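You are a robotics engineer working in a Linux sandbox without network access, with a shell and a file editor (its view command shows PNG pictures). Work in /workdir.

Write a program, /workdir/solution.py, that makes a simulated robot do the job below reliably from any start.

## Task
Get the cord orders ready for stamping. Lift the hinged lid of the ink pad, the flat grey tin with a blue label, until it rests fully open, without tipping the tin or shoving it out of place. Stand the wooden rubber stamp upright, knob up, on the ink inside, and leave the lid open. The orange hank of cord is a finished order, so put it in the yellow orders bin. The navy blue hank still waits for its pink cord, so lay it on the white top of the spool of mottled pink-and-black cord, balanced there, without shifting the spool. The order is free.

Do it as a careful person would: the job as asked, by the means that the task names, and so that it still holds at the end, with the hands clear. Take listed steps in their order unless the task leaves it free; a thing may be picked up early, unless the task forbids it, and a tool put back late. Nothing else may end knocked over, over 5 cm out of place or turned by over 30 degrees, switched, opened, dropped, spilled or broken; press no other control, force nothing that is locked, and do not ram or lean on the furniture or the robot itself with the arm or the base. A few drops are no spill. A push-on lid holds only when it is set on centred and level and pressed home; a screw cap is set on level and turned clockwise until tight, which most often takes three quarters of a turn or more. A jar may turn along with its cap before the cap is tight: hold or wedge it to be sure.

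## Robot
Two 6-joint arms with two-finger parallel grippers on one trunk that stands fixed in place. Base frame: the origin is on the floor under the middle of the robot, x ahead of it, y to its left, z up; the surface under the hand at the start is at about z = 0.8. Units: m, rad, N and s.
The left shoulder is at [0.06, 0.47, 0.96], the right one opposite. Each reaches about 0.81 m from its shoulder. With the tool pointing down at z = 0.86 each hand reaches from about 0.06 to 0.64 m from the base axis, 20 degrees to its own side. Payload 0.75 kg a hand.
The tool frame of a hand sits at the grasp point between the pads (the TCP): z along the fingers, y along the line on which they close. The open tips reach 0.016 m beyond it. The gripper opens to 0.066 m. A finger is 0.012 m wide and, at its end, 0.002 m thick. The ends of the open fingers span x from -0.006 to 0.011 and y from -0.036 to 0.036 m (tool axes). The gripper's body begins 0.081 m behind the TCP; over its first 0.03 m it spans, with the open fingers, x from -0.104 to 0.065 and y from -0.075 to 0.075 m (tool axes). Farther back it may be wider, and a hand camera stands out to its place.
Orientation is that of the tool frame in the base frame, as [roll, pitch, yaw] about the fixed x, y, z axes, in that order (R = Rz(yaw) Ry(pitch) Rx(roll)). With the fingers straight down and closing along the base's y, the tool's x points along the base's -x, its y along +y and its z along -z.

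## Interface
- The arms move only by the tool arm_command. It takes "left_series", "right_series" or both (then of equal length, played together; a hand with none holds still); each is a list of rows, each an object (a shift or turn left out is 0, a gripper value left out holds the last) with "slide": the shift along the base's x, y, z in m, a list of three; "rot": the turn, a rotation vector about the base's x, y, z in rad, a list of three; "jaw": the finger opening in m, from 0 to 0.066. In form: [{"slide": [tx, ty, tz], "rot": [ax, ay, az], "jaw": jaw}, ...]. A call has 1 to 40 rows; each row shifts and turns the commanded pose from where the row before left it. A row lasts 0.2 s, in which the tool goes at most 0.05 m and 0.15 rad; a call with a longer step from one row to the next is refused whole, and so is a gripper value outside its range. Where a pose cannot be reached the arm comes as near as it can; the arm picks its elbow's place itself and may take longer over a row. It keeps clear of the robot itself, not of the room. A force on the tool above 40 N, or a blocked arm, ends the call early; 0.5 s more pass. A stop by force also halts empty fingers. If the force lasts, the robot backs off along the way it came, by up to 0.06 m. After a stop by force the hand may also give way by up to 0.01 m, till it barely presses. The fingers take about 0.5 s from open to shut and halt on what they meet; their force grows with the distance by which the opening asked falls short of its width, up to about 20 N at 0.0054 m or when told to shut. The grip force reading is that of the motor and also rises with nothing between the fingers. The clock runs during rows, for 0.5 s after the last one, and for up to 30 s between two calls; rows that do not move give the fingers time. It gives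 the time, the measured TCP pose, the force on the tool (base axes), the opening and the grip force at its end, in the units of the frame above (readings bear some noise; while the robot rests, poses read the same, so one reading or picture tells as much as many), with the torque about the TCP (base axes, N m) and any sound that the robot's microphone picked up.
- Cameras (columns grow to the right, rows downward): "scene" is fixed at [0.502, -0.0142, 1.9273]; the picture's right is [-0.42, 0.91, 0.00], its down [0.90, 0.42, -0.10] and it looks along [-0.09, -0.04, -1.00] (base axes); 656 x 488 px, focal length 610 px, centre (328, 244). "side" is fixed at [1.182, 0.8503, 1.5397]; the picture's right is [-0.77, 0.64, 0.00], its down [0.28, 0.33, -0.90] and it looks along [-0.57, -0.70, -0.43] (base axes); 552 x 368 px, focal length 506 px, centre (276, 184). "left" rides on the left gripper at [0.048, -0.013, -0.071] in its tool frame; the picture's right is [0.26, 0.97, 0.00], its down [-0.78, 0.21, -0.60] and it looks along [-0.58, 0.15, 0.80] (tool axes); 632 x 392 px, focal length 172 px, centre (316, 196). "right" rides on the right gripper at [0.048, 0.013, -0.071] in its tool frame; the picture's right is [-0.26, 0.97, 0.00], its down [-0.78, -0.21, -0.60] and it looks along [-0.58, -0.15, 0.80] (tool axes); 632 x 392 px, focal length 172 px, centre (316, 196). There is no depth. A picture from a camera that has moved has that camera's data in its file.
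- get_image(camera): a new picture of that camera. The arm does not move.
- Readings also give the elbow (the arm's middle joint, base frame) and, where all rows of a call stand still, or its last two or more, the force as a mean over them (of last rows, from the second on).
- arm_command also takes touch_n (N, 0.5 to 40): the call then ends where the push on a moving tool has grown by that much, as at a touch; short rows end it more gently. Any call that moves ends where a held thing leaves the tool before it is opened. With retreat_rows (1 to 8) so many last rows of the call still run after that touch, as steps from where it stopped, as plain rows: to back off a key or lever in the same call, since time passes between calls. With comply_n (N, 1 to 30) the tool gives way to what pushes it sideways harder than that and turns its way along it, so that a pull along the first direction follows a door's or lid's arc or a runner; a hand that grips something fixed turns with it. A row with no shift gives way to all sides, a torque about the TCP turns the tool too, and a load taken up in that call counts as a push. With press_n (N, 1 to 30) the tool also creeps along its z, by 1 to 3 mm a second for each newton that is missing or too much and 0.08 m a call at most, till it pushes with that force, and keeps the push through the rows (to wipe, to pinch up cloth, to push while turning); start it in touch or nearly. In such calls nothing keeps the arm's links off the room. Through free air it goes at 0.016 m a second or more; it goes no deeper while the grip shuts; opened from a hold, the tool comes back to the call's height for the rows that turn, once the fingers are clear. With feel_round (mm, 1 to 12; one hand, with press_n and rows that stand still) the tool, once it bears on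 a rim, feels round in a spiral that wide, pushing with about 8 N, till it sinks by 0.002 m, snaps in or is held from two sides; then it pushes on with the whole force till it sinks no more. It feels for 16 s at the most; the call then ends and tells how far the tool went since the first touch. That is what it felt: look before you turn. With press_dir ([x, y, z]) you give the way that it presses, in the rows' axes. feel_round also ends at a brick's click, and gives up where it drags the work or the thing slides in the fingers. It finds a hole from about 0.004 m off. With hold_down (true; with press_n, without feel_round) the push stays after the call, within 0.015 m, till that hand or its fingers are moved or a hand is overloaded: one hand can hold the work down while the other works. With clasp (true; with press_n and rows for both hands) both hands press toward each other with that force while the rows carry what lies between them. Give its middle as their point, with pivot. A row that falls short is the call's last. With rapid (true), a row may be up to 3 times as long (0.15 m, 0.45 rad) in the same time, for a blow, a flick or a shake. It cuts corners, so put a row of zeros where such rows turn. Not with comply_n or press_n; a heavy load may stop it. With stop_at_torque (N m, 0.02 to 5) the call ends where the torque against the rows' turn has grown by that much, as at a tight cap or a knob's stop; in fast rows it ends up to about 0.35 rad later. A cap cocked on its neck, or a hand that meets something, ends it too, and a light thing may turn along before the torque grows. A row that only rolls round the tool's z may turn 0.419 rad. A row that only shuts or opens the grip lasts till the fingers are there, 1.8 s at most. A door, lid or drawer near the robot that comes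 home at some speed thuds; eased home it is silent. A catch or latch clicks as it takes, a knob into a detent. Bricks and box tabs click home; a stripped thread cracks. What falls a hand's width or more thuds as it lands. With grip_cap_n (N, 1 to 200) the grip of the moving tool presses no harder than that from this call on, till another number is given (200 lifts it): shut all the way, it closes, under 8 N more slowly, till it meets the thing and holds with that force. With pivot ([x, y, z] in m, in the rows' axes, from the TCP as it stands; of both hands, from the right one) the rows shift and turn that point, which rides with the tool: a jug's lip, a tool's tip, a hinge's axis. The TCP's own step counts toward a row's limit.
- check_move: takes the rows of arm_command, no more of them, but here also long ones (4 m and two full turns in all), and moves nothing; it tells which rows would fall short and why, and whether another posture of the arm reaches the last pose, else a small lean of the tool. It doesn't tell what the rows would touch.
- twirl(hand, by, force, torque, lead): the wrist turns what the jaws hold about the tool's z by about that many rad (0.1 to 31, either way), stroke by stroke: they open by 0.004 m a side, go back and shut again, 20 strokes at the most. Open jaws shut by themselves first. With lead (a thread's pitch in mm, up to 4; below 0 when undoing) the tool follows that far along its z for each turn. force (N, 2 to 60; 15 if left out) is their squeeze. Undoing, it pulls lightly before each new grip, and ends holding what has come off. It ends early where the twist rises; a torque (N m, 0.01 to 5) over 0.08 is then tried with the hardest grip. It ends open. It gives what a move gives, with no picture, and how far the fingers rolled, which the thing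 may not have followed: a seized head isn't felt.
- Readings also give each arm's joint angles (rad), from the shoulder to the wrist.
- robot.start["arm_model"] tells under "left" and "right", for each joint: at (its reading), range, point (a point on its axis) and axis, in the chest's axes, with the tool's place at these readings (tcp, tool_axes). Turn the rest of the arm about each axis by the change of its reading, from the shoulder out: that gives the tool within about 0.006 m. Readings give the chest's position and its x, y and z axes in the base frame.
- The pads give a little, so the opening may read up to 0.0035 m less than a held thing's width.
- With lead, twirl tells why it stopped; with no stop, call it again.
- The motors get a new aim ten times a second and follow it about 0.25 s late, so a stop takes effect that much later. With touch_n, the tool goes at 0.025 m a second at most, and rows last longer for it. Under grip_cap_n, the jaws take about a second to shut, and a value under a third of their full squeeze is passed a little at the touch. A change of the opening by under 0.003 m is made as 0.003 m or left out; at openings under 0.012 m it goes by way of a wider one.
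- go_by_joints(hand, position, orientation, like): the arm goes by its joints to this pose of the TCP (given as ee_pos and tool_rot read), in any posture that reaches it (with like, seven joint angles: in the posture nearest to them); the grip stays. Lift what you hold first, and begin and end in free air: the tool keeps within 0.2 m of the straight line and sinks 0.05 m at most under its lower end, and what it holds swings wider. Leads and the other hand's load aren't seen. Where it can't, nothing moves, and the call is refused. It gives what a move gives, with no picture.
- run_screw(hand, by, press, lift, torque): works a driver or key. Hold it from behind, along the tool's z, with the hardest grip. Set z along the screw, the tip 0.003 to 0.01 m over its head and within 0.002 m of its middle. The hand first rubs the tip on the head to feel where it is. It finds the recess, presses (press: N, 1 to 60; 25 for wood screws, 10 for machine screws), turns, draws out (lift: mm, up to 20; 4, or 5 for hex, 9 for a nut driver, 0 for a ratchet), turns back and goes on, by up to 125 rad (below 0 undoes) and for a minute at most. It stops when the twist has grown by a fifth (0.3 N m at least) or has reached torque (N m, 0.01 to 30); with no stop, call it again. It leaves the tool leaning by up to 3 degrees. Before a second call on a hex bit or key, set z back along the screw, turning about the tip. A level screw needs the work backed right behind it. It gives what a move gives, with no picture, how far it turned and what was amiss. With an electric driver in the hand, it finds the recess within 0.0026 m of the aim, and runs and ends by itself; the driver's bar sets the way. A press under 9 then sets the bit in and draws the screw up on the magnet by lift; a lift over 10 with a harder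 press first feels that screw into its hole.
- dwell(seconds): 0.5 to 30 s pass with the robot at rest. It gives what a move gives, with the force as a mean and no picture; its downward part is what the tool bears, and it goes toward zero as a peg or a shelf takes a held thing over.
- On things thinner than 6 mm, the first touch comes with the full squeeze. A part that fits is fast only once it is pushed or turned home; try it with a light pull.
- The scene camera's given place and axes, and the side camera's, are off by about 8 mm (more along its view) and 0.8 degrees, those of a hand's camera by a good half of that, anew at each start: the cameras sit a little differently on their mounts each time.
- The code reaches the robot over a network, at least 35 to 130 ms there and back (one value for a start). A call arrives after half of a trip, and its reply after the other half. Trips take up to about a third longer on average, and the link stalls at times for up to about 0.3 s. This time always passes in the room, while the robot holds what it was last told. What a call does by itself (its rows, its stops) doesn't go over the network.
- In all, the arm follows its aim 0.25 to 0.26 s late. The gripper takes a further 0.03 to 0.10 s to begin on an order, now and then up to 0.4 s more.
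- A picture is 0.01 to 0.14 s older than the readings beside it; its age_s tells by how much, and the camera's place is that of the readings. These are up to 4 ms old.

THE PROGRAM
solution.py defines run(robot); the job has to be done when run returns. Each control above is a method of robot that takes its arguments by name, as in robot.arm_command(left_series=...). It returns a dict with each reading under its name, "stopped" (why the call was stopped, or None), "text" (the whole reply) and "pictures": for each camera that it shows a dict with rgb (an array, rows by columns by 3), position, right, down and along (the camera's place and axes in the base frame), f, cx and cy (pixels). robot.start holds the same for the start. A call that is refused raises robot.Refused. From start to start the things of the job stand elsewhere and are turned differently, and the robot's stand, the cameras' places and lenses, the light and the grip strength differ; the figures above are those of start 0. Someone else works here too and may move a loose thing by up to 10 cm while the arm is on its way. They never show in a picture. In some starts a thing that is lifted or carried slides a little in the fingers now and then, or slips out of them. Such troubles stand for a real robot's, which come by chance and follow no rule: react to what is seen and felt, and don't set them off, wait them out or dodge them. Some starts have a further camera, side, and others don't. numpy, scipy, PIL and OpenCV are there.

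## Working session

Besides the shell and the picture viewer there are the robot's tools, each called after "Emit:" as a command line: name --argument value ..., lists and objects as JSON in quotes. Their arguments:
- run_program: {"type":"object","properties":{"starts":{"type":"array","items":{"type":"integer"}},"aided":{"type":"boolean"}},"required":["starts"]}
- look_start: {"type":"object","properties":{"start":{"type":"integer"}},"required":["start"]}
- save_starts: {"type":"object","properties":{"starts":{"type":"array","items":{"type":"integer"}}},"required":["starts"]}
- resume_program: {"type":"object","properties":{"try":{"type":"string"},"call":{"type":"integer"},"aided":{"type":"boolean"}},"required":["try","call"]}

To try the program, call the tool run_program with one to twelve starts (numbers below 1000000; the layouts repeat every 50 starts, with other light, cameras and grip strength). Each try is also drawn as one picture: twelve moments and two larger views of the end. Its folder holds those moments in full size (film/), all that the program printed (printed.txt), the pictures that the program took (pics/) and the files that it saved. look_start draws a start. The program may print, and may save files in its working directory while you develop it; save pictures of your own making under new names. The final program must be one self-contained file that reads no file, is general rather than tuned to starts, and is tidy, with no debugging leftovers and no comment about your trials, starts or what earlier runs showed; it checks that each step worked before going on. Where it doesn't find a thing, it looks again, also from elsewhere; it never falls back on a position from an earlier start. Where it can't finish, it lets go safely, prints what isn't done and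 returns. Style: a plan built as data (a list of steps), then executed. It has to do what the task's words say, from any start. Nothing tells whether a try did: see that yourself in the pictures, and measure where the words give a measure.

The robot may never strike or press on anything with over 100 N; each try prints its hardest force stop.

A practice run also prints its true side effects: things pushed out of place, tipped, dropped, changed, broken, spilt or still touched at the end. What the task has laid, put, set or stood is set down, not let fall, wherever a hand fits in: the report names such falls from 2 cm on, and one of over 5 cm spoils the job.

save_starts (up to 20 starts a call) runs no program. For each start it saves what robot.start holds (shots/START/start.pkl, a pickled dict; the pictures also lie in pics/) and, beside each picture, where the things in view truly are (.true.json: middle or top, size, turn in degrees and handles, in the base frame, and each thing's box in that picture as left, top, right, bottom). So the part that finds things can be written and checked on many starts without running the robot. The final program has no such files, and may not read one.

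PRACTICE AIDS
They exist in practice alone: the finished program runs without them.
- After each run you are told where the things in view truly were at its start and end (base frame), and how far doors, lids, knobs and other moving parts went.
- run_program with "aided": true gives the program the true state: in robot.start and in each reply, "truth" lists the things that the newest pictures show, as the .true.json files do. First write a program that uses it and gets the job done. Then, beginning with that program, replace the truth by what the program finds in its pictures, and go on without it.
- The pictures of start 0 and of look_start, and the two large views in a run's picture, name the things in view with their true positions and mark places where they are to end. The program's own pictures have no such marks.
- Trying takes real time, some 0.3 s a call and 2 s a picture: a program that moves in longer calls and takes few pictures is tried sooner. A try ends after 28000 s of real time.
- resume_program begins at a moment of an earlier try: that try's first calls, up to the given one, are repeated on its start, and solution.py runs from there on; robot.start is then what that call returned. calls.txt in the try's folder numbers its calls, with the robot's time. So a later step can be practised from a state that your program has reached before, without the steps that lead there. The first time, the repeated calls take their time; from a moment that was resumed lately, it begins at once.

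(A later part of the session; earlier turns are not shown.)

View /workdir/runs/045_start404/film.png

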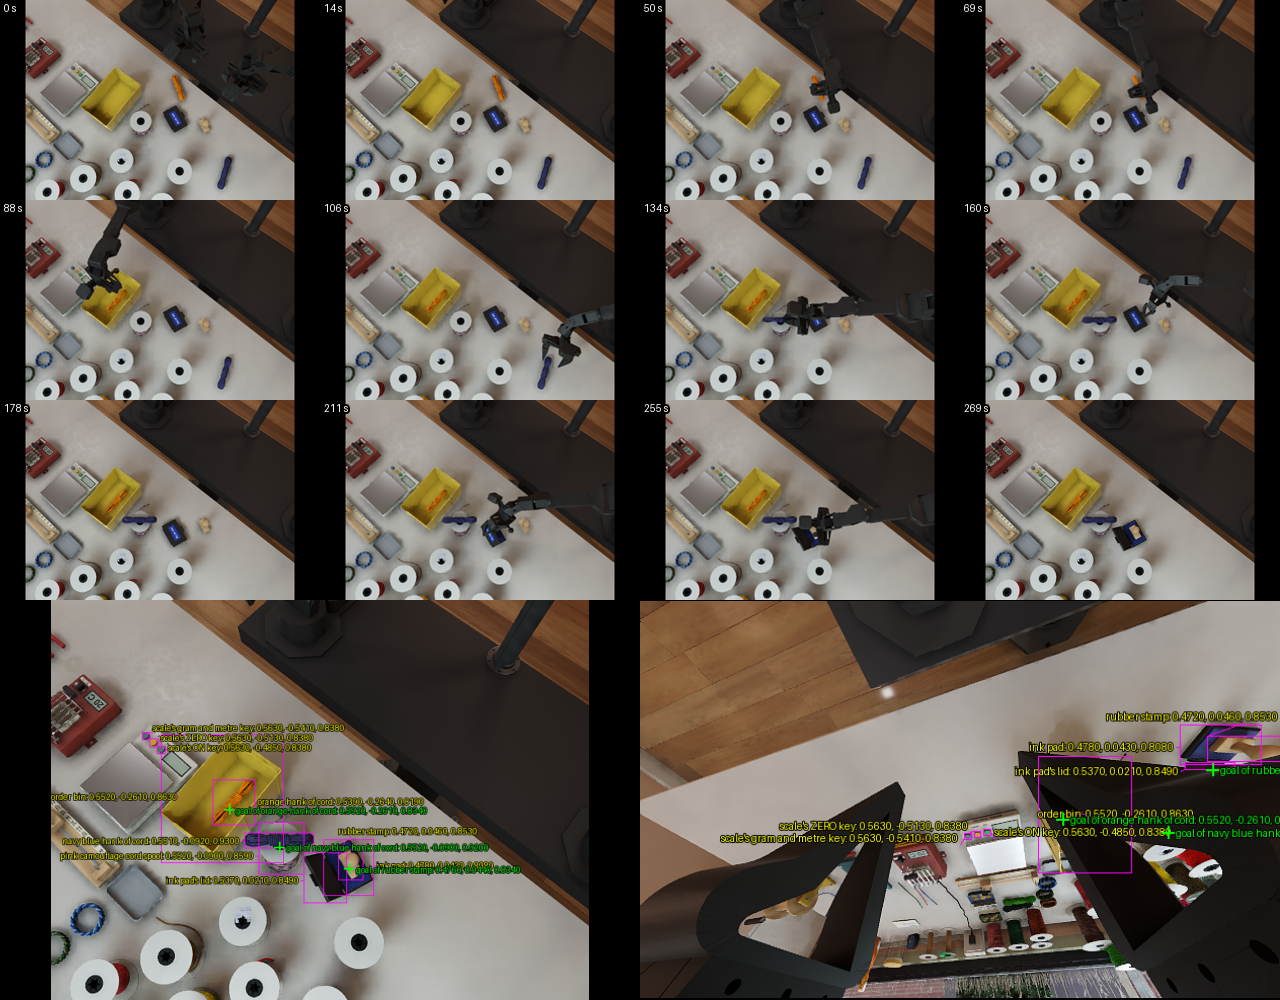

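View /workdir/runs/045_start400/film.png

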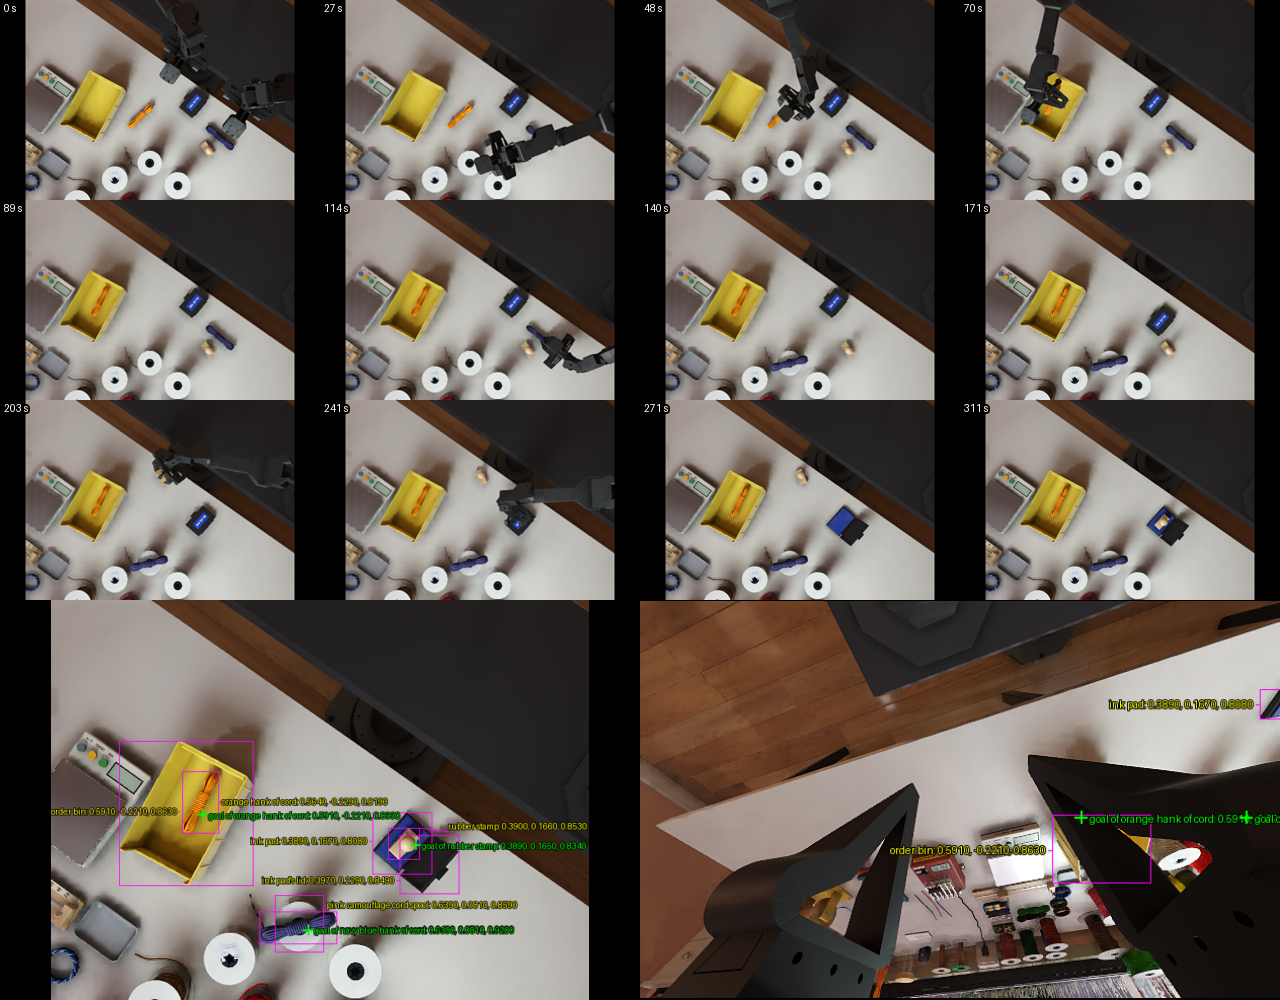

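```bash
cd /workdir && md5sum solution.py && python3 -m py_compile solution.py && grep -nE "open\(|pickle|imwrite|imread|\.save\(|truth|np\.load|^import|^from" solution.py; echo ---; grep -niE "trial|start [0-9]|debug|todo|run [0-9]" solution.py; echo ---; ls runs/045_start404; cat runs/04[3-7]_start*/printed.txt | sort | uniq -c | sort -rn | head -20
```

```text
c2494cbd0235675451ffcabc7854c6ff  solution.py
7:import copy
8:import itertools
9:from dataclasses import dataclass, field, replace
11:import cv2
12:import numpy as np
13:from scipy import ndimage as ndi
14:from scipy.spatial.transform import Rotation
1738:    def lid_is_open(self):
1752:        if self.lid_is_open() or 'stamp' not in self.things or 'tin' not in self.things:
---
896:            def miss(trial):
897:                eye, axes = self.camera(trial)
898:                moved = self.view.pixels((points + (trial[6] - angle) * rates - eye) @ axes) - uv
---
calls.txt
film
film.png
pics
printed.txt
solution.py
     50 All done.
      9 Setback: the tin is not where it was seen
      7 Setback: the orange may have been moved
      3 Setback: the navy may have been moved
      2 Setback: the orange is not where it was seen
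      2 Setback: the navy is not where it was seen
      1 Setback: the tin may have been moved
      1 Setback: the fingers did not close on the tab
```

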